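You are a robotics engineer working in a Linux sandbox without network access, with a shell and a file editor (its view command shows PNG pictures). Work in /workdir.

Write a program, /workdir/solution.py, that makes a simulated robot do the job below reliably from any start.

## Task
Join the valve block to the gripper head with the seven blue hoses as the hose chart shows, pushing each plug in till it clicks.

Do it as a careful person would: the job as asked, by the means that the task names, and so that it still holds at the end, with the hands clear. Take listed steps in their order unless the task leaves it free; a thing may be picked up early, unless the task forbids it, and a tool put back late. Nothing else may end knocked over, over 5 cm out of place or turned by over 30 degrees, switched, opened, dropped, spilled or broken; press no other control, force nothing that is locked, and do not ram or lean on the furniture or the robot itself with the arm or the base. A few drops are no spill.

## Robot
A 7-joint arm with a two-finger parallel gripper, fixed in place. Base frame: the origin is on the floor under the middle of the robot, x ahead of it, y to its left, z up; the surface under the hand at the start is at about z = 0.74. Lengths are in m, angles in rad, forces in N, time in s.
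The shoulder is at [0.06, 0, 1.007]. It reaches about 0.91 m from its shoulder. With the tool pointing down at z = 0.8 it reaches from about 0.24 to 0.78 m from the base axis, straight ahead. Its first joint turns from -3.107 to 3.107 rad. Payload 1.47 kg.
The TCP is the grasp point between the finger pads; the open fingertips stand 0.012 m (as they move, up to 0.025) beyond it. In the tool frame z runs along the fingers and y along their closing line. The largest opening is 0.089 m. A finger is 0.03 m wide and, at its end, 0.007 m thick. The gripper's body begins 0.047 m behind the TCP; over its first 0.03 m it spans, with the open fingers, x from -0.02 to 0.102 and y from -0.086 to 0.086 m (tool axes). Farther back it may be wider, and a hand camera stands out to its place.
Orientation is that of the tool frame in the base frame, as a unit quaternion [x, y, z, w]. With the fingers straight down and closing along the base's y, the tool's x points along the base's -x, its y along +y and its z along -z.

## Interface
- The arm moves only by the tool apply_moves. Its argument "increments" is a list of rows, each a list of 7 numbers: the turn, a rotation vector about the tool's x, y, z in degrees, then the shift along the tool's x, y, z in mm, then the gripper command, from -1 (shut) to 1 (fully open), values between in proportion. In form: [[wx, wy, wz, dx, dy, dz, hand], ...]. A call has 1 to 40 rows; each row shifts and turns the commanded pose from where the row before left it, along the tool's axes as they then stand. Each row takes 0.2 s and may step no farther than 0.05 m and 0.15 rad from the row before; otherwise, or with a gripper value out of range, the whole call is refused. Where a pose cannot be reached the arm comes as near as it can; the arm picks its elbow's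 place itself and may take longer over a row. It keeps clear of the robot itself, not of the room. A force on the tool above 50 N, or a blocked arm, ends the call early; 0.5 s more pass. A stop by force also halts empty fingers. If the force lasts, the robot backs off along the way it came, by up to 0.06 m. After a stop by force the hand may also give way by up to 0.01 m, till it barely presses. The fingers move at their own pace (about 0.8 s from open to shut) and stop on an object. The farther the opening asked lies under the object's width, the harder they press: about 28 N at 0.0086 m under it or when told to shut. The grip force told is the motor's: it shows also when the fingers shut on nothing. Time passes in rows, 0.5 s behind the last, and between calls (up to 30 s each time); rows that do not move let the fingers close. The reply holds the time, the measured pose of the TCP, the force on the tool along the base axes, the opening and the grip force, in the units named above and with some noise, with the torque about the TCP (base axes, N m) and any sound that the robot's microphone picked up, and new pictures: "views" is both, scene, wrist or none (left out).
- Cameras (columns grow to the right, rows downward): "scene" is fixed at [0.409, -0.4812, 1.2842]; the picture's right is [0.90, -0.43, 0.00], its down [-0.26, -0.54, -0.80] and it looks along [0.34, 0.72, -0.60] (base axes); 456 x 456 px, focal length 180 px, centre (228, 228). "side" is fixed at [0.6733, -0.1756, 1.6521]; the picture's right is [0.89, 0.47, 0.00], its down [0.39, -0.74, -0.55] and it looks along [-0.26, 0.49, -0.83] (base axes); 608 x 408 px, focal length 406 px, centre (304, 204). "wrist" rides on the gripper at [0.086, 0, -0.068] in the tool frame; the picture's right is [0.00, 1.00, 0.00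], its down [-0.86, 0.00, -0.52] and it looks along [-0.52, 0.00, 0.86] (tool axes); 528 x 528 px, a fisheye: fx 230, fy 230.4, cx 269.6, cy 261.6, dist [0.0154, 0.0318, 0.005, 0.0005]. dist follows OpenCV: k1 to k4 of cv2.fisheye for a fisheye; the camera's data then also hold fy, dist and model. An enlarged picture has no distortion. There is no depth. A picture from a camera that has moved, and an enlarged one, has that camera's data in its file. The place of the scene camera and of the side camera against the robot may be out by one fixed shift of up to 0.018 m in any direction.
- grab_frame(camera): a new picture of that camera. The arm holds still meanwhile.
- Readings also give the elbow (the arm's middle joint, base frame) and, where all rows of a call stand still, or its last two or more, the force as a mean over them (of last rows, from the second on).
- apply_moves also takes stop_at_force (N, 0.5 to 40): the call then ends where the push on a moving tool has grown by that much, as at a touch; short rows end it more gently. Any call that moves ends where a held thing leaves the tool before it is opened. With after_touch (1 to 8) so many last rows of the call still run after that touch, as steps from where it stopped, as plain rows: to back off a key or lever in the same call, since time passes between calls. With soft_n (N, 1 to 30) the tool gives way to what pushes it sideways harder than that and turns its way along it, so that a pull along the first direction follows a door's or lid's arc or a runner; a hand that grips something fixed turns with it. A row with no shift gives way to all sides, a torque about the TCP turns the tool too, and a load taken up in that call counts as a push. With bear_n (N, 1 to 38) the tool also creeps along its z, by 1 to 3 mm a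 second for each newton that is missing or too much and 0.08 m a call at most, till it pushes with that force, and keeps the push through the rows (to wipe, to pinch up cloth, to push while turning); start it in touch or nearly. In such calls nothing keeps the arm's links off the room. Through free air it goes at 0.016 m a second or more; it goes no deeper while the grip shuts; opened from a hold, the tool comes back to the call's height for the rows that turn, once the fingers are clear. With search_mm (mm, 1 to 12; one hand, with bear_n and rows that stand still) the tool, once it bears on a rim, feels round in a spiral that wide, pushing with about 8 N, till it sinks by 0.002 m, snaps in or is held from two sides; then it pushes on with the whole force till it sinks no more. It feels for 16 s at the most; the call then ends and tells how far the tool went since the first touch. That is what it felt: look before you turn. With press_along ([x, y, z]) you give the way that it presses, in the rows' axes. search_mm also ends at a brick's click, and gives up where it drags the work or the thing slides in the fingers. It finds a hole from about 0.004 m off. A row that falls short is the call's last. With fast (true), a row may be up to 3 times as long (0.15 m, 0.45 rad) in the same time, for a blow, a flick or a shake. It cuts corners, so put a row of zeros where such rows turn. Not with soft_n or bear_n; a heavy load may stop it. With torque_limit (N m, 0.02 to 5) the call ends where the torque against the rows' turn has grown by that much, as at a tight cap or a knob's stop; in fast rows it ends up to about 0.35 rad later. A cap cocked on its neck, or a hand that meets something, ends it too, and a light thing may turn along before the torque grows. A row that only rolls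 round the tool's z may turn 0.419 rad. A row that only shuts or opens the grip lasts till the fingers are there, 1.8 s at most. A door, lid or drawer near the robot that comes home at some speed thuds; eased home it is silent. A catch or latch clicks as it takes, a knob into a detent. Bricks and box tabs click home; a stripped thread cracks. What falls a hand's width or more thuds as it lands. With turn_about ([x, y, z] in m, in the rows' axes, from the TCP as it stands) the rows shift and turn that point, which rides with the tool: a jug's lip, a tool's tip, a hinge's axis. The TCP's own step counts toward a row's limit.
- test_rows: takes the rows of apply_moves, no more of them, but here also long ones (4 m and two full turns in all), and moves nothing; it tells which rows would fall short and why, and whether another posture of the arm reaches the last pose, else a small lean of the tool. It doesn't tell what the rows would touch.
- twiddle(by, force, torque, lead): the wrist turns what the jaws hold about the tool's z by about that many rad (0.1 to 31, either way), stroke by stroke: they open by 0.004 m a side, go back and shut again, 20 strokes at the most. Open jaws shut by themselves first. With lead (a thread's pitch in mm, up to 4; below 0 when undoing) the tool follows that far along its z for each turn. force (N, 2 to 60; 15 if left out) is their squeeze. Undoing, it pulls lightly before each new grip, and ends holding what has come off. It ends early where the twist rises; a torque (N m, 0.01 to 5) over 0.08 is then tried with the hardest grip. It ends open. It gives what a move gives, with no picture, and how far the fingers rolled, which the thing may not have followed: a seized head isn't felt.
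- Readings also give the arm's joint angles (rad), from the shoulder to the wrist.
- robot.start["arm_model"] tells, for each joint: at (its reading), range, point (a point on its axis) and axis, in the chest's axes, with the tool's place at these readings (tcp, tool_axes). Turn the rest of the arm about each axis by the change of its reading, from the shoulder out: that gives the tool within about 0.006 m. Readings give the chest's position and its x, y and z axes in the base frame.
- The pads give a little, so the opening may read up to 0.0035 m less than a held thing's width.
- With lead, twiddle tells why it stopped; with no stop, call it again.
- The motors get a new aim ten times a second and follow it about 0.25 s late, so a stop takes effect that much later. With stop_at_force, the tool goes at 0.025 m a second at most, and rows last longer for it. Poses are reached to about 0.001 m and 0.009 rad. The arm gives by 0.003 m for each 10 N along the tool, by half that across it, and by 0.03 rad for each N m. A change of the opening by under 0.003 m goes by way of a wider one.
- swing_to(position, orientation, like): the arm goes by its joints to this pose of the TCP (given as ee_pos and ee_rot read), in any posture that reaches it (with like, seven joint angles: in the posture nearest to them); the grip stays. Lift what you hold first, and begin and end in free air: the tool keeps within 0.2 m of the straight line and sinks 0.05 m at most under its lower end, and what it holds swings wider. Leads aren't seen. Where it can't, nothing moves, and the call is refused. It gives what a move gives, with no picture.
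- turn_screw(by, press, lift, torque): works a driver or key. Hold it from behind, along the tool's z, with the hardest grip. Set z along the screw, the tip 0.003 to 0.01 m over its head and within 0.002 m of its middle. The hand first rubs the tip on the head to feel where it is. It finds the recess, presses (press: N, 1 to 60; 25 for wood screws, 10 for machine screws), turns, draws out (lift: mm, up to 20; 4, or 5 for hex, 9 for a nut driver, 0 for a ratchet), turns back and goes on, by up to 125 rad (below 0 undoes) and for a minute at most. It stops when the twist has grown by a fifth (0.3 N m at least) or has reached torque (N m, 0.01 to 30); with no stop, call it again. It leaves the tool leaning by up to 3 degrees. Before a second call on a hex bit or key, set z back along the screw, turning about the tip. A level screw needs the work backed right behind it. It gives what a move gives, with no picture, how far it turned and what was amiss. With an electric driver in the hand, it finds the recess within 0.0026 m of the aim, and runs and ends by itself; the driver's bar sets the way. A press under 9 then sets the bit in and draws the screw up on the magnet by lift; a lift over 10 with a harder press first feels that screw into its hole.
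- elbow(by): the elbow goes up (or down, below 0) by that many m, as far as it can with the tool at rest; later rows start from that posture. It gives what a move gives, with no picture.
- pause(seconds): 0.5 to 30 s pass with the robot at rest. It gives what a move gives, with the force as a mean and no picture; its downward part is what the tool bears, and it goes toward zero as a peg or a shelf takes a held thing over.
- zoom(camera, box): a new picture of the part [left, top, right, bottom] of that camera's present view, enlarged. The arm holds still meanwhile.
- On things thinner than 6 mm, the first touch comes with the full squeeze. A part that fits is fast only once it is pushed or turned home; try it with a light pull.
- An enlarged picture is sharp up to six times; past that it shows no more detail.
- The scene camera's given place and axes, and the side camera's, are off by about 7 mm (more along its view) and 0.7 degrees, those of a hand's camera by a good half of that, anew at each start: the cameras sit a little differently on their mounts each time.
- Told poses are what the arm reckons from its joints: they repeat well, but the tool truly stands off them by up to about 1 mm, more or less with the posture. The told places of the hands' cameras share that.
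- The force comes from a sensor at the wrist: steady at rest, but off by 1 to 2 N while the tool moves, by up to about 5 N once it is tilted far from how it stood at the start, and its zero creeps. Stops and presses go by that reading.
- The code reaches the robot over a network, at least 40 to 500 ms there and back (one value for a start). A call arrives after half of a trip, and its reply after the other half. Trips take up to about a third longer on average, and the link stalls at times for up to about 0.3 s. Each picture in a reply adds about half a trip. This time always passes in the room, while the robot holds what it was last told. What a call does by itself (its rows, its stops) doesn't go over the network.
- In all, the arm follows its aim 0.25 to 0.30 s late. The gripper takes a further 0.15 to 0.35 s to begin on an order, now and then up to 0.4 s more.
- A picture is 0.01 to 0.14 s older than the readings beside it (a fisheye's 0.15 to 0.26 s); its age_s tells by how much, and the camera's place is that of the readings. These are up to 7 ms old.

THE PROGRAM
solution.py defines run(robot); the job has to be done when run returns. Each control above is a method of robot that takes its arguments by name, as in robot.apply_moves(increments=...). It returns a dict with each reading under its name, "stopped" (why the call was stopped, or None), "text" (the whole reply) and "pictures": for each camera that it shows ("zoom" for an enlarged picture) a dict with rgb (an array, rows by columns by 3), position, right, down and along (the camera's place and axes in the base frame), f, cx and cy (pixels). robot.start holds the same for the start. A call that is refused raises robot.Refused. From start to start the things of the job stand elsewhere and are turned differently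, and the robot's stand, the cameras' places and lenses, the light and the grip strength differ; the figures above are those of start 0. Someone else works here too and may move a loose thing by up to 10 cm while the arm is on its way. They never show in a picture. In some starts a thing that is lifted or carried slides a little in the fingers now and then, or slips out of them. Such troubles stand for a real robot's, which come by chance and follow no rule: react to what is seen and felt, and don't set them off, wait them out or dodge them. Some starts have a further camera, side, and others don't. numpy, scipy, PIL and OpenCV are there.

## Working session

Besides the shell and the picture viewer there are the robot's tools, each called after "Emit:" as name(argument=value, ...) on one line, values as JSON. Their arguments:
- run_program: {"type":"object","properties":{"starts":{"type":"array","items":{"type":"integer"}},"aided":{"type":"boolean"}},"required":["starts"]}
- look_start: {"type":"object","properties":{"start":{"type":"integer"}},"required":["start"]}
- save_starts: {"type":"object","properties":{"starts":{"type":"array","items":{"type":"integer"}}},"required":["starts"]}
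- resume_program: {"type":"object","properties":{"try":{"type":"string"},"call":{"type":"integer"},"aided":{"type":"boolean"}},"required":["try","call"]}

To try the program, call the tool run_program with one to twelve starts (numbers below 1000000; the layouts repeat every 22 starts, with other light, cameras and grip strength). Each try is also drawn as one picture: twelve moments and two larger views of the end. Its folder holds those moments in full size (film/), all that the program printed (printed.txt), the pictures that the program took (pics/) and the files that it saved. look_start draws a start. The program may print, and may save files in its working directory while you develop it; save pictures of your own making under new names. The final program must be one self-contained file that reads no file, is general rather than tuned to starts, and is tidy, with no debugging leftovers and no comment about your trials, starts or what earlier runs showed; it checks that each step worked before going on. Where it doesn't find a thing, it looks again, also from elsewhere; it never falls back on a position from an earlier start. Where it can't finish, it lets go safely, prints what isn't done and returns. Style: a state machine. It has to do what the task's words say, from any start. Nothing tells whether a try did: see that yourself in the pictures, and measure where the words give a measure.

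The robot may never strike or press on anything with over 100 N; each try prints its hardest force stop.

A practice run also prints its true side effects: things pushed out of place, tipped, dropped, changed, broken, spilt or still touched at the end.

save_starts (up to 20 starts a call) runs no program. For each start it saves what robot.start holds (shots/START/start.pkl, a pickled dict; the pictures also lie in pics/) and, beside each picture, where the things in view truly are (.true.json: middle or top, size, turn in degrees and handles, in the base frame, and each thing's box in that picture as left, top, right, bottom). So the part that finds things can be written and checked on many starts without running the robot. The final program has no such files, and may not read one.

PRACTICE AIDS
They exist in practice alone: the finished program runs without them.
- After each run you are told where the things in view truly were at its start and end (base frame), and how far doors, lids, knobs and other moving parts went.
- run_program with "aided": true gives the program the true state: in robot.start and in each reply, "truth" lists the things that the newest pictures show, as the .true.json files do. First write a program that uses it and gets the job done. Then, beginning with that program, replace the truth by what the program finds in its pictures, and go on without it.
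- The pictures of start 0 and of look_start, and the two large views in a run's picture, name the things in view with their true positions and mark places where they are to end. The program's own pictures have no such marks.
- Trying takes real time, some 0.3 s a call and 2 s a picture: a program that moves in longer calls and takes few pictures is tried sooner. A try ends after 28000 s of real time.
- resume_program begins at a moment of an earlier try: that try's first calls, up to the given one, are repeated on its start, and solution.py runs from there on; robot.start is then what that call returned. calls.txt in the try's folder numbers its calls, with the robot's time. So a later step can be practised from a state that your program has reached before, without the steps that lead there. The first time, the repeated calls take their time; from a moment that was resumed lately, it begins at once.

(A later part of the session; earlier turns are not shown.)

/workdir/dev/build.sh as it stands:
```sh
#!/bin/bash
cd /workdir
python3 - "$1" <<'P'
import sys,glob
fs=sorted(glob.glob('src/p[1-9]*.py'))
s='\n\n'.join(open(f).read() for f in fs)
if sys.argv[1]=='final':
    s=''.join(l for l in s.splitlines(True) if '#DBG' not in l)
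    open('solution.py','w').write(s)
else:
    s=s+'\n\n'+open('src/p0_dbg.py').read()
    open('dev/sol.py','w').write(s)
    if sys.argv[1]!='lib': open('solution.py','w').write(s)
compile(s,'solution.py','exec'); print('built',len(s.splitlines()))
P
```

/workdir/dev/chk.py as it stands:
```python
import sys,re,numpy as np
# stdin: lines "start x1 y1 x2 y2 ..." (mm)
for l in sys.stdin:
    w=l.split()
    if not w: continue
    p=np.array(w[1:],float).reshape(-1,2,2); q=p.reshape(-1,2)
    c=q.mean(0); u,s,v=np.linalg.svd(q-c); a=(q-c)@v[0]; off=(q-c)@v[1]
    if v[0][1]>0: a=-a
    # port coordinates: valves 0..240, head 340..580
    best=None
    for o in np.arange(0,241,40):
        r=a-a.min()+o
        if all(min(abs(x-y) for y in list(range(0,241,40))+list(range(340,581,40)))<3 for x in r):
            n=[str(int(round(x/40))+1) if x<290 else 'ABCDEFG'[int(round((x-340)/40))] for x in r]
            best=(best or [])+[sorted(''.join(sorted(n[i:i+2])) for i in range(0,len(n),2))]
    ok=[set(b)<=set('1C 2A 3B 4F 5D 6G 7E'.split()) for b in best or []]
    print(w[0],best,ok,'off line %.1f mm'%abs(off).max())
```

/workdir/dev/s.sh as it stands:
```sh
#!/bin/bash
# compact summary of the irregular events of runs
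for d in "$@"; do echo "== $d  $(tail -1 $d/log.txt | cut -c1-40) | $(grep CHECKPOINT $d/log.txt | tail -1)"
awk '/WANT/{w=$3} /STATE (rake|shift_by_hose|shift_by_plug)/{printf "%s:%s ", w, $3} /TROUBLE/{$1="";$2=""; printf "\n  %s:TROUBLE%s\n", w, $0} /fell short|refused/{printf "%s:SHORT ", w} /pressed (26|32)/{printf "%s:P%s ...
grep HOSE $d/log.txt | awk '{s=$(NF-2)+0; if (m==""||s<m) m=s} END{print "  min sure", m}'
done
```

View /workdir/tmp/a.png

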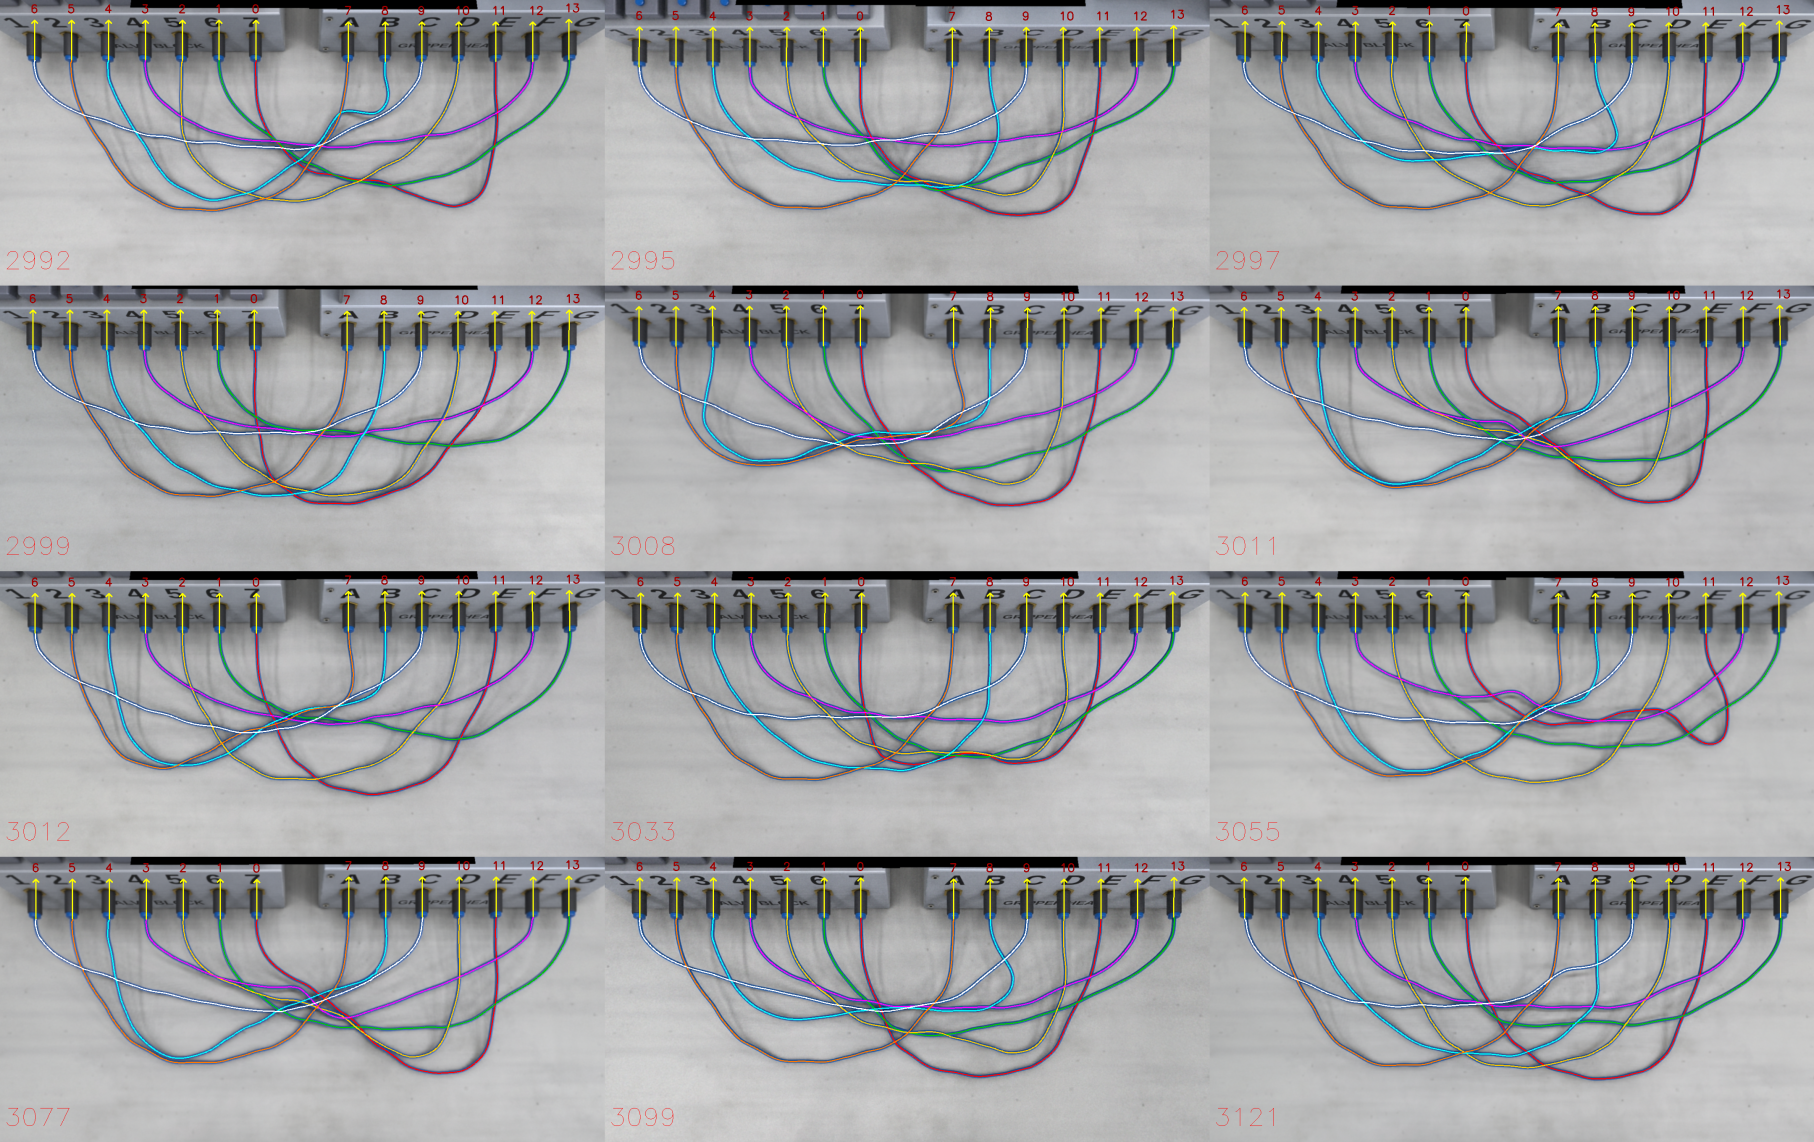

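Emit:
run_program(starts=[2993,2994,2996,2998,3000,3001,3002,3003,3004,3005,3006,3007])

```text
start 2993: the program ran to its end; ended at 1129 s after 623 calls; force stops 0; side effects: none; picture: runs/035_start2993/film.png
truly, at the start (base frame, m): blue air hose middle [0.257, -0.263, 0.743]; hose plug middle [0.441, -0.06, 0.747], turned -42.0 degrees; hose plug middle [0.073, -0.465, 0.747], turned 138.0 degrees; blue air hose middle [0.403, -0.159, 0.743]; hose plug middle [0.589, 0.042, 0.747], turned -43.0 degrees; hose plug middle [0.216, -0.358, 0.747], turned 137.0 degrees; blue air hose middle [0.293, -0.327, 0.743]; hose plug middle [0.477, -0.125, 0.747], turned -42.0 degrees; hose plug middle [0.108, -0.528, 0.747], turned 138.0 degrees; blue air hose middle [0.577, -0.263, 0.743]; hose plug middle [0.756, -0.056, 0.747], turned -41.0 degrees; hose plug middle [0.397, -0.468, 0.747], turned 139.0 degrees; blue air hose middle [0.4, -0.257, 0.743]; hose plug middle [0.572, -0.044, 0.747], turned -39.0 degrees; hose plug middle [0.228, -0.469, 0.747], turned 141.0 degrees; blue air hose middle [0.483, -0.317, 0.744]
truly, at the end (base frame, m): blue air hose middle [0.332, -0.374, 0.763]; hose plug middle [0.526, -0.349, 0.788], turned -135.0 degrees; hose plug middle [0.342, -0.533, 0.788], turned -135.0 degrees; blue air hose middle [0.446, -0.256, 0.762]; hose plug middle [0.639, -0.235, 0.788], turned -135.0 degrees; hose plug middle [0.427, -0.448, 0.788], turned -135.0 degrees; blue air hose middle [0.349, -0.376, 0.767]; hose plug middle [0.554, -0.32, 0.788], turned -135.0 degrees; hose plug middle [0.285, -0.589, 0.788], turned -135.0 degrees; blue air hose middle [0.489, -0.269, 0.759]; hose plug middle [0.695, -0.179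, 0.788], turned -135.0 degrees; hose plug middle [0.398, -0.476, 0.788], turned -135.0 degrees; blue air hose middle [0.394, -0.309, 0.76]; hose plug middle [0.582, -0.292, 0.788], turned -135.0 degrees; hose plug middle [0.37, -0.504, 0.788], turned -135.0 degrees; blue air hose middle [0.476, -0.227, 0.759]
Chart: 1-C, 2-A, 3-B, 4-F, 5-D, 6-G, 7-E
All seven hoses are joined as the chart shows; every plug held a light pull.

start 2994: the program ran to its end; ended at 833 s after 554 calls; force stops 0; side effects: none; picture: runs/035_start2994/film.png
truly, at the start (base frame, m): blue air hose middle [0.247, -0.263, 0.743]; hose plug middle [0.436, -0.065, 0.747], turned -44.0 degrees; hose plug middle [0.053, -0.456, 0.747], turned 135.0 degrees; blue air hose middle [0.347, -0.19, 0.743]; hose plug middle [0.518, 0.023, 0.747], turned -38.0 degrees; hose plug middle [0.177, -0.404, 0.747], turned 144.0 degrees; blue air hose middle [0.293, -0.319, 0.743]; hose plug middle [0.478, -0.117, 0.747], turned -43.0 degrees; hose plug middle [0.106, -0.519, 0.747], turned 137.0 degrees; blue air hose middle [0.386, -0.273, 0.743]; hose plug middle [0.569, -0.07, 0.747], turned -42.0 degrees; hose plug middle [0.201, -0.475, 0.747], turned 138.0 degrees; blue air hose middle [0.348, -0.355, 0.743]; hose plug middle [0.539, -0.159, 0.747], turned -44.0 degrees; hose plug middle [0.158, -0.552, 0.747], turned 136.0 degrees; blue air hose middle [0.501, -0.302, 0.744]
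truly, at the end (base frame, m): blue air hose middle [0.407, -0.294, 0.764]; hose plug middle [0.604, -0.271, 0.788], turned -135.0 degrees; hose plug middle [0.392, -0.483, 0.788], turned -135.0 degrees; blue air hose middle [0.362, -0.34, 0.763]; hose plug middle [0.547, -0.327, 0.788], turned -135.0 degrees; hose plug middle [0.335, -0.54, 0.788], turned -135.0 degrees; blue air hose middle [0.309, -0.385, 0.76]; hose plug middle [0.49, -0.384, 0.788], turned -135.0 degrees; hose plug middle [0.307, -0.568, 0.788], turned -136.0 degrees; blue air hose middle [0.435, -0.271, 0.759]; hose plug middle [0.632, -0.243, 0.788], turned -135.0 degrees; hose plug middle [0.42, -0.455, 0.788], turned -135.0 degrees; blue air hose middle [0.317, -0.417, 0.761]; hose plug middle [0.519, -0.356, 0.788], turned -135.0 degrees; hose plug middle [0.25, -0.624, 0.788], turned -136.0 degrees; blue air hose middle [0.453, -0.305, 0.763]
Chart: 1-C, 2-A, 3-B, 4-F, 5-D, 6-G, 7-E
All seven hoses are joined as the chart shows; every plug held a light pull.

start 2996: the program ran to its end; ended at 1004 s after 557 calls; force stops 0; side effects: none; picture: runs/035_start2996/film.png
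truly, at the start (base frame, m): blue air hose middle [0.184, -0.429, 0.743]; hose plug middle [0.372, -0.231, 0.747], turned -44.0 degrees; hose plug middle [-0.007, -0.624, 0.747], turned 138.0 degrees; blue air hose middle [0.291, -0.352, 0.746]; hose plug middle [0.447, -0.136, 0.747], turned -44.0 degrees; hose plug middle [0.257, -0.599, 0.747], turned -152.0 degrees; blue air hose middle [0.225, -0.462, 0.743]; hose plug middle [0.416, -0.265, 0.747], turned -44.0 degrees; hose plug middle [0.034, -0.657, 0.747], turned 136.0 degrees; blue air hose middle [0.394, -0.41, 0.743]; hose plug middle [0.617, -0.254, 0.747], turned -47.0 degrees; hose plug middle [0.155, -0.538, 0.747], turned 107.0 degrees; blue air hose middle [0.24, -0.394, 0.743]; hose plug middle [0.421, -0.189, 0.747], turned -42.0 degrees; hose plug middle [0.057, -0.598, 0.747], turned 138.0 degrees; blue air hose middle [0.397, -0.433, 0.744]
truly, at the end (base frame, m): blue air hose middle [0.275, -0.513, 0.763]; hose plug middle [0.476, -0.469, 0.788], turned -135.0 degrees; hose plug middle [0.264, -0.681, 0.788], turned -135.0 degrees; blue air hose middle [0.379, -0.44, 0.774]; hose plug middle [0.589, -0.356, 0.788], turned -135.0 degrees; hose plug middle [0.293, -0.653, 0.788], turned -135.0 degrees; blue air hose middle [0.231, -0.535, 0.759]; hose plug middle [0.42, -0.526, 0.788], turned -135.0 degrees; hose plug middle [0.236, -0.709, 0.788], turned -135.0 degrees; blue air hose middle [0.322, -0.544, 0.759]; hose plug middle [0.505, -0.441, 0.788], turned -135.0 degrees; hose plug middle [0.208, -0.738, 0.788], turned -136.0 degrees; blue air hose middle [0.244, -0.554, 0.767]; hose plug middle [0.448, -0.497, 0.788], turned -135.0 degrees; hose plug middle [0.179, -0.766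, 0.788], turned -135.0 degrees; blue air hose middle [0.365, -0.412, 0.759]
Chart: 1-C, 2-A, 3-B, 4-F, 5-D, 6-G, 7-E
All seven hoses are joined as the chart shows; every plug held a light pull.

start 2998: the program ran to its end; ended at 1290 s after 727 calls; force stops 0; side effects: none; picture: runs/035_start2998/film.png
truly, at the start (base frame, m): blue air hose middle [0.521, 0.064, 0.743]; hose plug middle [0.291, 0.212, 0.747], turned 53.0 degrees; hose plug middle [0.754, -0.078, 0.747], turned -122.0 degrees; blue air hose middle [0.333, 0.254, 0.745]; hose plug middle [0.183, 0.482, 0.747], turned 37.0 degrees; hose plug middle [0.509, 0.048, 0.747], turned -130.0 degrees; blue air hose middle [0.51, 0.116, 0.745]; hose plug middle [0.46, 0.105, 0.747], turned -123.0 degrees; hose plug middle [0.682, -0.057, 0.747], turned -140.0 degrees; blue air hose middle [0.359, 0.248, 0.744]; hose plug middle [0.145, 0.416, 0.747], turned 49.0 degrees; hose plug middle [0.587, 0.097, 0.747], turned -125.0 degrees; blue air hose middle [0.577, 0.23, 0.743]; hose plug middle [0.412, 0.444, 0.747], turned 50.0 degrees; hose plug middle [0.742, 0.012, 0.747], turned -142.0 degrees; blue air hose middle [0.469, 0.35, 0.744]
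truly, at the end (base frame, m): blue air hose middle [0.516, 0.178, 0.762]; hose plug middle [0.526, 0.349, 0.788], turned -45.0 degrees; hose plug middle [0.709, 0.165, 0.788], turned -46.0 degrees; blue air hose middle [0.401, 0.301, 0.76]; hose plug middle [0.384, 0.49, 0.788], turned -46.0 degrees; hose plug middle [0.596, 0.278, 0.788], turned -45.0 degrees; blue air hose middle [0.501, 0.21, 0.763]; hose plug middle [0.469, 0.405, 0.788], turned -45.0 degrees; hose plug middle [0.681, 0.193, 0.788], turned 136.0 degrees; blue air hose middle [0.523, 0.227, 0.774]; hose plug middle [0.441, 0.434, 0.788], turned -45.0 degrees; hose plug middle [0.738, 0.137, 0.788], turned -45.0 degrees; blue air hose middle [0.565, 0.183, 0.759]; hose plug middle [0.497, 0.377, 0.788], turned -45.0 degrees; hose plug middle [0.766, 0.108, 0.788], turned -45.0 degrees; blue air hose middle [0.445, 0.308, 0.762]
Chart: 1-C, 2-A, 3-B, 4-F, 5-D, 6-G, 7-E
All seven hoses are joined as the chart shows; every plug held a light pull.

start 3000: the program ran to its end; ended at 920 s after 587 calls; force stops 0; side effects: none; picture: runs/035_start3000/film.png
truly, at the start (base frame, m): blue air hose middle [0.275, 0.225, 0.743]; hose plug middle [0.08, 0.418, 0.747], turned 45.0 degrees; hose plug middle [0.468, 0.032, 0.747], turned -135.0 degrees; blue air hose middle [0.25, 0.305, 0.743]; hose plug middle [0.048, 0.489, 0.747], turned 47.0 degrees; hose plug middle [0.451, 0.119, 0.747], turned -133.0 degrees; blue air hose middle [0.336, 0.289, 0.743]; hose plug middle [0.136, 0.476, 0.747], turned 47.0 degrees; hose plug middle [0.535, 0.101, 0.747], turned -133.0 degrees; blue air hose middle [0.23, 0.494, 0.744]; hose plug middle [0.084, 0.721, 0.747], turned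 39.0 degrees; hose plug middle [0.395, 0.284, 0.747], turned -127.0 degrees; blue air hose middle [0.301, 0.345, 0.743]; hose plug middle [0.097, 0.528, 0.747], turned 48.0 degrees; hose plug middle [0.504, 0.163, 0.747], turned -132.0 degrees; blue air hose middle [0.256, 0.493, 0.743]
truly, at the end (base frame, m): blue air hose middle [0.387, 0.308, 0.759]; hose plug middle [0.384, 0.49, 0.788], turned -45.0 degrees; hose plug middle [0.568, 0.306, 0.788], turned -45.0 degrees; blue air hose middle [0.415, 0.312, 0.769]; hose plug middle [0.356, 0.519, 0.788], turned -45.0 degrees; hose plug middle [0.625, 0.25, 0.788], turned -45.0 degrees; blue air hose middle [0.383, 0.365, 0.774]; hose plug middle [0.299, 0.575, 0.788], turned -45.0 degrees; hose plug middle [0.596, 0.278, 0.788], turned -45.0 degrees; blue air hose middle [0.286, 0.42, 0.762]; hose plug middle [0.271, 0.603, 0.788], turned -45.0 degrees; hose plug middle [0.483, 0.391, 0.788], turned -45.0 degrees; blue air hose middle [0.351, 0.352, 0.76]; hose plug middle [0.328, 0.547, 0.788], turned -45.0 degrees; hose plug middle [0.54, 0.335, 0.788], turned -45.0 degrees; blue air hose middle [0.267, 0.446, 0.762]
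Chart: 1-C, 2-A, 3-B, 4-F, 5-D, 6-G, 7-E
All seven hoses are joined as the chart shows; every plug held a light pull.

start 3001: the program ran to its end; ended at 921 s after 604 calls; force stops 0; side effects: none; picture: runs/035_start3001/film.png
truly, at the start (base frame, m): blue air hose middle [0.271, 0.221, 0.743]; hose plug middle [0.077, 0.414, 0.747], turned 45.0 degrees; hose plug middle [0.464, 0.027, 0.747], turned -135.0 degrees; blue air hose middle [0.224, 0.316, 0.743]; hose plug middle [0.009, 0.485, 0.747], turned 52.0 degrees; hose plug middle [0.438, 0.146, 0.747], turned -128.0 degrees; blue air hose middle [0.341, 0.261, 0.743]; hose plug middle [0.155, 0.461, 0.747], turned 43.0 degrees; hose plug middle [0.526, 0.059, 0.747], turned -137.0 degrees; blue air hose middle [0.306, 0.525, 0.743]; hose plug middle [0.107, 0.712, 0.747], turned 47.0 degrees; hose plug middle [0.505, 0.336, 0.747], turned -133.0 degrees; blue air hose middle [0.291, 0.393, 0.743]; hose plug middle [0.095, 0.584, 0.747], turned 46.0 degrees; hose plug middle [0.49, 0.207, 0.747], turned -134.0 degrees; blue air hose middle [0.225, 0.447, 0.744]
truly, at the end (base frame, m): blue air hose middle [0.371, 0.342, 0.763]; hose plug middle [0.328, 0.547, 0.788], turned -45.0 degrees; hose plug middle [0.54, 0.335, 0.788], turned -45.0 degrees; blue air hose middle [0.411, 0.317, 0.767]; hose plug middle [0.356, 0.518, 0.788], turned -45.0 degrees; hose plug middle [0.625, 0.25, 0.788], turned -45.0 degrees; blue air hose middle [0.397, 0.308, 0.76]; hose plug middle [0.384, 0.49, 0.788], turned -45.0 degrees; hose plug middle [0.568, 0.306, 0.788], turned -45.0 degrees; blue air hose middle [0.326, 0.457, 0.76]; hose plug middle [0.215, 0.66, 0.788], turned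 -45.0 degrees; hose plug middle [0.511, 0.363, 0.788], turned 31.0 degrees; blue air hose middle [0.382, 0.366, 0.766]; hose plug middle [0.3, 0.575, 0.788], turned -45.0 degrees; hose plug middle [0.596, 0.278, 0.788], turned -45.0 degrees; blue air hose middle [0.266, 0.439, 0.759]
Chart: 1-C, 2-A, 3-B, 4-F, 5-D, 6-G, 7-E
All seven hoses are joined as the chart shows; every plug held a light pull.

start 3002: the program ran to its end; ended at 977 s after 602 calls; force stops 0; side effects: none; picture: runs/035_start3002/film.png
truly, at the start (base frame, m): blue air hose middle [0.309, 0.315, 0.743]; hose plug middle [0.296, 0.588, 0.747], turned 3.0 degrees; hose plug middle [0.32, 0.042, 0.747], turned -177.0 degrees; blue air hose middle [0.362, 0.333, 0.743]; hose plug middle [0.362, 0.607, 0.747], turned 0.0 degrees; hose plug middle [0.36, 0.06, 0.747], turned 180.0 degrees; blue air hose middle [0.457, 0.177, 0.745]; hose plug middle [0.384, 0.44, 0.747], turned 14.0 degrees; hose plug middle [0.516, -0.09, 0.747], turned -166.0 degrees; blue air hose middle [0.408, 0.28, 0.743]; hose plug middle [0.402, 0.55, 0.747], turned 13.0 degrees; hose plug middle [0.419, 0.009, 0.747], turned -169.0 degrees; blue air hose middle [0.442, 0.197, 0.743]; hose plug middle [0.446, 0.466, 0.747], turned 13.0 degrees; hose plug middle [0.443, -0.072, 0.747], turned -170.0 degrees; blue air hose middle [0.47, 0.267, 0.745]
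truly, at the end (base frame, m): blue air hose middle [0.464, 0.175, 0.769]; hose plug middle [0.568, 0.365, 0.788], turned -90.0 degrees; hose plug middle [0.568, -0.015, 0.788], turned -90.0 degrees; blue air hose middle [0.48, 0.355, 0.773]; hose plug middle [0.568, 0.565, 0.788], turned -90.0 degrees; hose plug middle [0.568, 0.145, 0.788], turned -90.0 degrees; blue air hose middle [0.441, 0.188, 0.759]; hose plug middle [0.568, 0.325, 0.788], turned -90.0 degrees; hose plug middle [0.568, 0.065, 0.788], turned -90.0 degrees; blue air hose middle [0.447, 0.251, 0.761]; hose plug middle [0.568, 0.405, 0.788], turned -90.0 degrees; hose plug middle [0.568, 0.105, 0.788], turned -90.0 degrees; blue air hose middle [0.481, 0.236, 0.767]; hose plug middle [0.568, 0.445, 0.788], turned -90.0 degrees; hose plug middle [0.568, 0.025, 0.788], turned -90.0 degrees; blue air hose middle [0.449, 0.338, 0.759]
Chart: 1-C, 2-A, 3-B, 4-F, 5-D, 6-G, 7-E
All seven hoses are joined as the chart shows; every plug held a light pull.

start 3003: the program ran to its end; ended at 1000 s after 597 calls; force stops 0; side effects: none; picture: runs/035_start3003/film.png
truly, at the start (base frame, m): blue air hose middle [0.399, -0.064, 0.743]; hose plug middle [0.394, 0.209, 0.747], turned 1.0 degrees; hose plug middle [0.403, -0.338, 0.747], turned -179.0 degrees; blue air hose middle [0.455, 0.019, 0.743]; hose plug middle [0.458, 0.292, 0.747], turned -1.0 degrees; hose plug middle [0.45, -0.255, 0.747], turned 179.0 degrees; blue air hose middle [0.592, -0.193, 0.744]; hose plug middle [0.633, 0.077, 0.747], turned -6.0 degrees; hose plug middle [0.544, -0.461, 0.747], turned 171.0 degrees; blue air hose middle [0.508, 0.015, 0.743]; hose plug middle [0.505, 0.289, 0.747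], turned 0.0 degrees; hose plug middle [0.512, -0.258, 0.747], turned -177.0 degrees; blue air hose middle [0.499, -0.081, 0.743]; hose plug middle [0.493, 0.192, 0.747], turned 1.0 degrees; hose plug middle [0.504, -0.354, 0.747], turned -178.0 degrees; blue air hose middle [0.65, -0.014, 0.743]
truly, at the end (base frame, m): blue air hose middle [0.55, -0.179, 0.762]; hose plug middle [0.668, -0.025, 0.788], turned -90.0 degrees; hose plug middle [0.668, -0.285, 0.788], turned -90.0 degrees; blue air hose middle [0.559, -0.122, 0.764]; hose plug middle [0.668, 0.055, 0.788], turned -90.0 degrees; hose plug middle [0.668, -0.245, 0.788], turned -90.0 degrees; blue air hose middle [0.567, -0.172, 0.762]; hose plug middle [0.668, 0.015, 0.788], turned -90.0 degrees; hose plug middle [0.668, -0.365, 0.788], turned -91.0 degrees; blue air hose middle [0.577, -0.113, 0.769]; hose plug middle [0.668, 0.095, 0.788], turned -90.0 degrees; hose plug middle [0.668, -0.325, 0.788], turned -90.0 degrees; blue air hose middle [0.557, 0.009, 0.762]; hose plug middle [0.668, 0.175, 0.788], turned -90.0 degrees; hose plug middle [0.668, -0.125, 0.788], turned -90.0 degrees; blue air hose middle [0.586, 0.006, 0.758]
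Chart: 1-C, 2-A, 3-B, 4-F, 5-D, 6-G, 7-E
All seven hoses are joined as the chart shows; every plug held a light pull.

start 3004: the program ran to its end; ended at 969 s after 663 calls; force stops 0; side effects: none; picture: runs/035_start3004/film.png
truly, at the start (base frame, m): blue air hose middle [0.281, 0.244, 0.743]; hose plug middle [0.094, 0.444, 0.747], turned 43.0 degrees; hose plug middle [0.466, 0.042, 0.747], turned -137.0 degrees; blue air hose middle [0.228, 0.356, 0.743]; hose plug middle [0.037, 0.552, 0.747], turned 44.0 degrees; hose plug middle [0.418, 0.159, 0.747], turned -136.0 degrees; blue air hose middle [0.363, 0.267, 0.743]; hose plug middle [0.158, 0.448, 0.747], turned 48.0 degrees; hose plug middle [0.566, 0.084, 0.747], turned -132.0 degrees; blue air hose middle [0.272, 0.411, 0.743]; hose plug middle [0.09, 0.615, 0.747], turned 42.0 degrees; hose plug middle [0.453, 0.205, 0.747], turned -138.0 degrees; blue air hose middle [0.467, 0.368, 0.743]; hose plug middle [0.293, 0.578, 0.747], turned 46.0 degrees; hose plug middle [0.648, 0.164, 0.747], turned -140.0 degrees; blue air hose middle [0.371, 0.465, 0.744]
truly, at the end (base frame, m): blue air hose middle [0.41, 0.301, 0.764]; hose plug middle [0.384, 0.49, 0.788], turned -45.0 degrees; hose plug middle [0.568, 0.306, 0.788], turned -45.0 degrees; blue air hose middle [0.352, 0.354, 0.761]; hose plug middle [0.328, 0.547, 0.788], turned -45.0 degrees; hose plug middle [0.54, 0.335, 0.788], turned -45.0 degrees; blue air hose middle [0.414, 0.31, 0.767]; hose plug middle [0.356, 0.518, 0.788], turned -45.0 degrees; hose plug middle [0.625, 0.25, 0.788], turned -46.0 degrees; blue air hose middle [0.291, 0.412, 0.759]; hose plug middle [0.271, 0.603, 0.788], turned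 -45.0 degrees; hose plug middle [0.483, 0.391, 0.788], turned -45.0 degrees; blue air hose middle [0.389, 0.368, 0.762]; hose plug middle [0.299, 0.575, 0.788], turned 135.0 degrees; hose plug middle [0.596, 0.278, 0.788], turned 135.0 degrees; blue air hose middle [0.279, 0.433, 0.759]
Chart: 1-C, 2-A, 3-B, 4-F, 5-D, 6-G, 7-E
Trying anew: the plug is not between the fingers
Trying anew: the plug is not where it was
All seven hoses are joined as the chart shows; every plug held a light pull.

start 3005: the program ran to its end; ended at 915 s after 618 calls; force stops 0; side effects: none; picture: runs/035_start3005/film.png
truly, at the start (base frame, m): blue air hose middle [0.328, 0.175, 0.743]; hose plug middle [0.129, 0.363, 0.747], turned 46.0 degrees; hose plug middle [0.525, -0.014, 0.747], turned -134.0 degrees; blue air hose middle [0.295, 0.35, 0.743]; hose plug middle [0.141, 0.576, 0.747], turned 34.0 degrees; hose plug middle [0.445, 0.121, 0.747], turned -148.0 degrees; blue air hose middle [0.31, 0.257, 0.743]; hose plug middle [0.097, 0.43, 0.747], turned 51.0 degrees; hose plug middle [0.521, 0.084, 0.747], turned -129.0 degrees; blue air hose middle [0.332, 0.388, 0.743]; hose plug middle [0.168, 0.606, 0.747], turned 40.0 degrees; hose plug middle [0.496, 0.169, 0.747], turned -143.0 degrees; blue air hose middle [0.442, 0.389, 0.744]; hose plug middle [0.254, 0.587, 0.747], turned 44.0 degrees; hose plug middle [0.619, 0.181, 0.747], turned -138.0 degrees; blue air hose middle [0.428, 0.309, 0.744]
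truly, at the end (base frame, m): blue air hose middle [0.459, 0.234, 0.761]; hose plug middle [0.455, 0.42, 0.788], turned -45.0 degrees; hose plug middle [0.639, 0.236, 0.788], turned -45.0 degrees; blue air hose middle [0.362, 0.339, 0.762]; hose plug middle [0.342, 0.533, 0.788], turned -45.0 degrees; hose plug middle [0.554, 0.321, 0.788], turned -45.0 degrees; blue air hose middle [0.486, 0.241, 0.77]; hose plug middle [0.427, 0.448, 0.788], turned -45.0 degrees; hose plug middle [0.695, 0.179, 0.788], turned -46.0 degrees; blue air hose middle [0.339, 0.364, 0.761]; hose plug middle [0.314, 0.561, 0.788], turned -45.0 degrees; hose plug middle [0.525, 0.349, 0.788], turned -45.0 degrees; blue air hose middle [0.377, 0.385, 0.76]; hose plug middle [0.285, 0.589, 0.788], turned -46.0 degrees; hose plug middle [0.582, 0.292, 0.788], turned -44.0 degrees; blue air hose middle [0.418, 0.286, 0.76]
Chart: 1-C, 2-A, 3-B, 4-F, 5-D, 6-G, 7-E
Trying anew: there is no room for the fingers
All seven hoses are joined as the chart shows; every plug held a light pull.

start 3006: the program ran to its end; ended at 1039 s after 601 calls; force stops 0; side effects: none; picture: runs/035_start3006/film.png
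truly, at the start (base frame, m): blue air hose middle [0.419, -0.081, 0.743]; hose plug middle [0.42, 0.192, 0.747], turned 0.0 degrees; hose plug middle [0.417, -0.355, 0.747], turned 180.0 degrees; blue air hose middle [0.45, 0.059, 0.743]; hose plug middle [0.457, 0.332, 0.747], turned -2.0 degrees; hose plug middle [0.441, -0.214, 0.747], turned 178.0 degrees; blue air hose middle [0.48, -0.112, 0.743]; hose plug middle [0.475, 0.161, 0.747], turned 1.0 degrees; hose plug middle [0.484, -0.386, 0.747], turned -179.0 degrees; blue air hose middle [0.512, 0.039, 0.743]; hose plug middle [0.508, 0.313, 0.747], turned 1.0 degrees; hose plug middle [0.515, -0.234, 0.747], turned -179.0 degrees; blue air hose middle [0.539, -0.057, 0.743]; hose plug middle [0.539, 0.216, 0.747], turned 0.0 degrees; hose plug middle [0.538, -0.331, 0.747], turned -179.0 degrees; blue air hose middle [0.607, 0.006, 0.743]
truly, at the end (base frame, m): blue air hose middle [0.551, -0.125, 0.762]; hose plug middle [0.668, 0.025, 0.788], turned -90.0 degrees; hose plug middle [0.668, -0.235, 0.788], turned -90.0 degrees; blue air hose middle [0.58, -0.066, 0.775]; hose plug middle [0.668, 0.145, 0.788], turned -90.0 degrees; hose plug middle [0.668, -0.275, 0.788], turned -90.0 degrees; blue air hose middle [0.563, -0.121, 0.767]; hose plug middle [0.668, 0.065, 0.788], turned -90.0 degrees; hose plug middle [0.668, -0.315, 0.788], turned -90.0 degrees; blue air hose middle [0.58, 0.057, 0.772]; hose plug middle [0.668, 0.265, 0.788], turned -90.0 degrees; hose plug middle [0.668, -0.155, 0.788], turned -90.0 degrees; blue air hose middle [0.547, -0.052, 0.759]; hose plug middle [0.668, 0.105, 0.788], turned -90.0 degrees; hose plug middle [0.668, -0.195, 0.788], turned -90.0 degrees;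 blue air hose middle [0.547, 0.08, 0.759]
Chart: 1-C, 2-A, 3-B, 4-F, 5-D, 6-G, 7-E
All seven hoses are joined as the chart shows; every plug held a light pull.

start 3007: the program ran to its end; ended at 861 s after 559 calls; force stops 0; side effects: none; picture: runs/035_start3007/film.png
truly, at the start (base frame, m): blue air hose middle [0.396, 0.219, 0.743]; hose plug middle [0.187, 0.395, 0.747], turned 51.0 degrees; hose plug middle [0.604, 0.041, 0.747], turned -130.0 degrees; blue air hose middle [0.311, 0.275, 0.743]; hose plug middle [0.128, 0.478, 0.747], turned 42.0 degrees; hose plug middle [0.492, 0.07, 0.747], turned -138.0 degrees; blue air hose middle [0.416, 0.289, 0.743]; hose plug middle [0.208, 0.467, 0.747], turned 49.0 degrees; hose plug middle [0.622, 0.109, 0.747], turned -131.0 degrees; blue air hose middle [0.274, 0.449, 0.744]; hose plug middle [0.079, 0.638, 0.747], turned 50.0 degrees; hose plug middle [0.471, 0.262, 0.747], turned -129.0 degrees; blue air hose middle [0.344, 0.394, 0.743]; hose plug middle [0.131, 0.564, 0.747], turned 49.0 degrees; hose plug middle [0.546, 0.211, 0.747], turned -130.0 degrees; blue air hose middle [0.353, 0.494, 0.743]
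truly, at the end (base frame, m): blue air hose middle [0.487, 0.311, 0.768]; hose plug middle [0.427, 0.519, 0.788], turned -45.0 degrees; hose plug middle [0.695, 0.25, 0.788], turned -45.0 degrees; blue air hose middle [0.482, 0.309, 0.764]; hose plug middle [0.455, 0.49, 0.788], turned -45.0 degrees; hose plug middle [0.639, 0.306, 0.788], turned -45.0 degrees; blue air hose middle [0.429, 0.347, 0.759]; hose plug middle [0.398, 0.547, 0.788], turned -45.0 degrees; hose plug middle [0.61, 0.335, 0.788], turned -45.0 degrees; blue air hose middle [0.36, 0.415, 0.759]; hose plug middle [0.342, 0.603, 0.788], turned -45.0 degrees; hose plug middle [0.554, 0.391, 0.788], turned -45.0 degrees; blue air hose middle [0.455, 0.361, 0.771]; hose plug middle [0.37, 0.575, 0.788], turned -45.0 degrees; hose plug middle [0.667, 0.278, 0.788], turned -45.0 degrees; blue air hose middle [0.374, 0.454, 0.761]
Chart: 1-C, 2-A, 3-B, 4-F, 5-D, 6-G, 7-E
All seven hoses are joined as the chart shows; every plug held a light pull.
```

```bash
cd /workdir; dev/s.sh runs/035_* | cut -c1-200 | grep -v "^==" | tr '\n' ' ' | sed 's/min sure \([0-9.]*\)/ms \1\n/g'; python3 dev/chk.py <<'E'
2993 526 -349 342 -533 639 -235 427 -448 554 -320 285 -589 695 -179 398 -476 582 -292 370 -504
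2994 604 -271 392 -483 547 -327 335 -540 490 -384 307 -568 632 -243 420 -455 519 -356 250 -624
2996 476 -469 264 -681 589 -356 293 -653 420 -526 236 -709 505 -441 208 -738 448 -497 179 -766
2998 526 349 709 165 384 490 596 278 469 405 681 193 441 434 738 137 497 377 766 108
3000 384 490 568 306 356 519 625 250 299 575 596 278 271 603 483 391 328 547 540 335
3001 328 547 540 335 356 518 625 250 384 490 568 306 215 660 511 363 300 575 596 278
3002 568 365 568 -15 568 565 568 145 568 325 568 65 568 405 568 105 568 445 568 25
3003 668 -25 668 -285 668 55 668 -245 668 15 668 -365 668 95 668 -325 668 175 668 -125
3004 384 490 568 306 328 547 540 335 356 518 625 250 271 603 483 391 299 575 596 278
3005 455 420 639 236 342 533 554 321 427 448 695 179 314 561 525 349 285 589 582 292
3006 668 25 668 -235 668 145 668 -275 668 65 668 -315 668 265 668 -155 668 105 668 -195
3007 427 519 695 250 455 490 639 306 398 547 610 335 342 603 554 391 370 575 667 278
E
grep -B14 -A3 TROUBLE runs/035_start3004/log.txt | grep -v HOSE | cut -c1-150
```

```text
4:plug A:rake A:rake A:plug A:plug B:plug C:plug    ms 14.3
 1:plug C:plug D:plug E:rake    ms 21.3
 5:plug A:rake B:plug F:plug    ms 12.7
 7:plug 6:rake 5:plug 5:plug 3:hose A:rake A:plug A:plug C:plug D:plug D:plug    ms 11
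 A:rake A:hose A:plug A:plug D:plug    ms 5.7
 A:rake A:rake A:plug A:plug B:plug E:plug    ms 9.4
 4:plug A:rake A:plug B:plug C:plug D:hose    ms 11.3
 7:rake 6:plug 2:plug A:hose B:rake F:plug    ms 10.9
 6:plug 6:rake 6:rake 4:plug A:rake A:plug    A:TROUBLE  the plug is not between the fingers A:plug    A:TROUBLE  the plug is not where it was A:plug C:plug    ms 7.4
 6:plug 3:plug    3:TROUBLE  there is no room for the fingers 3:rake B:plug C:plug D:rake D:plug    ms 4.8
 5:rake 3:plug A:plug A:plug A:plug C:plug    ms 16.5
 3:rake 2:plug A:rake E:plug    ms 14.9
 2993 [['1C', '3B', '5D', '6G', '7E']] [True] off line 0.5 mm
2994 [['2A', '3B', '5D', '6G', '7E']] [True] off line 0.5 mm
2996 [['1C', '4F', '5D', '6G', '7E']] [True] off line 0.4 mm
2998 [['2A', '4F', '5D', '6G', '7E']] [True] off line 0.5 mm
3000 [['2A', '3E', '4C', '5F', '6D'], ['3B', '4F', '5D', '6G', '7E']] [False, True] off line 0.5 mm
3001 [['1C', '4F', '5D', '6G', '7E']] [True] off line 0.5 mm
3002 [['1C', '4F', '5D', '6G', '7E']] [True] off line 0.0 mm
3003 [['2A', '4F', '5D', '6G', '7E']] [True] off line 0.0 mm
3004 [['2A', '3E', '4C', '5F', '6D'], ['3B', '4F', '5D', '6G', '7E']] [False, True] off line 0.6 mm
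3005 [['1C', '2A', '3B', '6G', '7E']] [True] off line 0.6 mm
3006 [['1C', '4F', '5D', '6G', '7E']] [True] off line 0.0 mm
3007 [['2A', '3E', '4C', '5F', '6D'], ['3B', '4F', '5D', '6G', '7E']] [False, True] off line 0.6 mm
 1254 STATE choose
 1254 WANT A [0.2194 0.0876 0.007 ] 21.4608
 1254 shift [0.2194 0.0876 0.007 ] shift_by_plug 1.3088 0.0000
 1254 shift [0.2194 0.0876 0.007 ] shift_by_hose 5.5140 0.0000
 1254 STATE shift_by_plug
 1258    . 521.6000 [0.5004 0.259  0.8695] F [ 0.  -0.8  0.7] w 0.0361 [ 0.5  0.3  0.1  1.9 -0.1  1.   1.3]   
 1260    . 523.1000 [0.5009 0.2574 0.8148] F [ 0.1  -0.62  0.25] w 0.0361 [ 0.5  0.4  0.1  1.9 -0.1  0.9  1.3]   
 1262 hover fit 0.7637 [ 0.0007  0.0009 -0.0015] [ 0.0498 -4.3231]
 1262 DUMP d043_hover.pkl
 1262 grip 1.3110 0.0260 [0. 7.] 0.0023
 1263    . 524.6000 [0.5009 0.2574 0.815 ] F [ 0.1  -0.62  0.54] w 0.0260 [ 0.5  0.4  0.1  1.9 -0.1  0.9  1.3]   
 1265    . 526.4000 [0.5013 0.2592 0.7871] F [ 0.1 -0.6 -0.3] w 0.0260 [ 0.5  0.5  0.1  1.9 -0.1  0.8  1.3]   
 1267    . 527.7000 [0.5023 0.2585 0.7698] F [-0.1 -1.1  0.5] w 0.0260 [ 0.5  0.5  0.1  2.  -0.1  0.8  1.3]   
 1274    . 529.7000 [0.5041 0.2616 0.7766] F [-0.63 -0.72  5.15] w 0.0037 [ 0.5  0.5  0.1  1.9 -0.1  0.8  1.3]   
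 1274 TROUBLE the plug is not between the fingers 
 1274 STATE recover
 1278    . 530.6000 [0.5044 0.2619 0.7771] F [-0.7 -0.8  2.5] w 0.0037 [ 0.5  0.5  0.1  1.9 -0.1  0.8  1.3]   stopped in row 1: the force on the tool 
 1281    . 531.6000 [0.5044 0.2619 0.7761] F [-0.32 -0.75  2.02] w 0.0115 [ 0.5  0.5  0.1  1.9 -0.1  0.8  1.3]   
--
 1306 STATE choose
 1306 WANT A [0.2245 0.0841 0.007 ] 25.1263
 1306 shift [0.2245 0.0841 0.007 ] shift_by_plug 2.1717 0.0000
 1307 shift [0.2245 0.0841 0.007 ] shift_by_hose 4.3940 0.0000
 1307 STATE shift_by_plug
 1310    . 545.0000 [0.5131 0.2434 0.8708] F [-0.3 -0.6  0.1] w 0.0357 [ 0.7  0.2 -0.2  2.2  0.2  0.6  1. ]   
 1312    . 546.4000 [0.5098 0.2445 0.8158] F [-0.01 -0.56  0.  ] w 0.0357 [ 0.7  0.3 -0.2  2.3  0.3  0.4  0.9]   
 1315 hover fit 0.4097 [-0.0016  0.0022 -0.0028] [-3.7023  2.6819]
 1315 DUMP d046_hover.pkl
 1315 TROUBLE the plug is not where it was 
 1315 STATE recover
 1317    . 548.9000 [0.5061 0.241  0.8357] F [-0.1 -0.4  0.2] w 0.0357 [ 0.7  0.2 -0.3  2.3  0.3  0.5  0.9]   
 1317 STATE look
```

```bash
cd /workdir; dev/build.sh final; python3 -m py_compile solution.py && echo ok; grep -n "DBG\|dbg\|log(\|dump(\|peek\|STOP\|open(\|pickle" solution.py | grep -v "np.log" ; awk 'length>120{print FILENAME": "FNR": "length}' solution.py; python3 -m pyflakes solution.py 2>&1 | head; head -40 solution.py; diff tmp/final_028.py solution.py | grep '^>' | cut -c1-125 | grep -n '#\|"""' ; python3 - <<'E'
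import ast,re
s=open('/workdir/solution.py').read(); t=ast.parse(s)
names=[n.name for n in ast.walk(t) if isinstance(n,(ast.FunctionDef,ast.ClassDef))]+[x.id for n in t.body if isinstance(n,ast.Assign) for tg in n.targets for x in ast.walk(tg) if isinstance(x,ast.Name)]
print('unused',[n for n in names if len(re.findall(r'\b'+n+r'\b',s))<2])
E
```

```text
built 2075
ok
python3.13: No module named pyflakes
"""Joins the valve block to the gripper head with seven hoses, as the hose chart shows.

Everything is found with the wrist camera.  One end of every hose goes into the valve
block, from the inner port outward; then the other ends go into the head, again from the
inner port outward, so that no plug has to be led round a hose that is already fast.
"""
import copy
import heapq
import itertools
import math
from dataclasses import dataclass, field, replace
from functools import cached_property, lru_cache

import cv2
import numpy as np
from scipy import ndimage
from scipy.optimize import least_squares, linear_sum_assignment
from scipy.spatial import ConvexHull, QhullError, cKDTree
from scipy.spatial.transform import Rotation

# The robot (m, rad).
UP = np.array([0.0, 0.0, 1.0])
SHOULDER = np.array([0.06, 0.0, 1.007])
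WRIST_REACH = 0.636               # shoulder to wrist axis, nearly stretched
WRIST_BACK, WRIST_ASIDE = 0.247, 0.076
CAMERA_AT = np.array([0.086, 0.0, -0.068])
FULL_OPENING = 0.089
FINGERTIP = 0.025                 # beyond the TCP, fingers nearly shut
FINGER_HALF = 0.015
FINGER_THICK = 0.007
RELEASE_OPENING = 0.021
MOST_TWIST = 2.7

# The parts (m).
TABLE_Z = 0.74
PORTS = 7
PORT_PITCH = 0.04
PORT_HEIGHT = 0.048
NUT_FLATS, NUT_BORE, NUT_MIDDLE = 0.0091, 0.0066, 0.0008
VALVES, HEAD = 0, 1
2:>     """The layer's ridges in the wanted part of the hoses' inside, as lines of cells."""
16:>     """The gleam along each hose, which breaks off under another hose; and where a hose has no
17:>     gleam, its middle."""
26:>     # Where one strand runs into another or has a kink, leave open how it goes on.
31:>     if len(plugs) >= 2 * PORTS - 1:       # no two plugs can lack a partner
42:>         # Where two hoses cross, one lies on the other.
46:>     """Whether the fingertips, or the fingers' thicker part above them, come down on a ball."""
50:>     """The cheapest grip, or None; those like one that was tried to no avail count as dearer."""
64:>         hangs over the table's edge comes first, since it cannot fall once it is plugged in."""
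68:>         loose hose hangs over the edge, the others are left alone: they may be all that holds it."""
72:>         """The state that brings this plug to a better place or, if that is hard, one that is in
73:>         its way; or None."""
unused ['run']
```

```bash
cd /workdir; cp solution.py tmp/final_036.py
```

```text
(no output)
```

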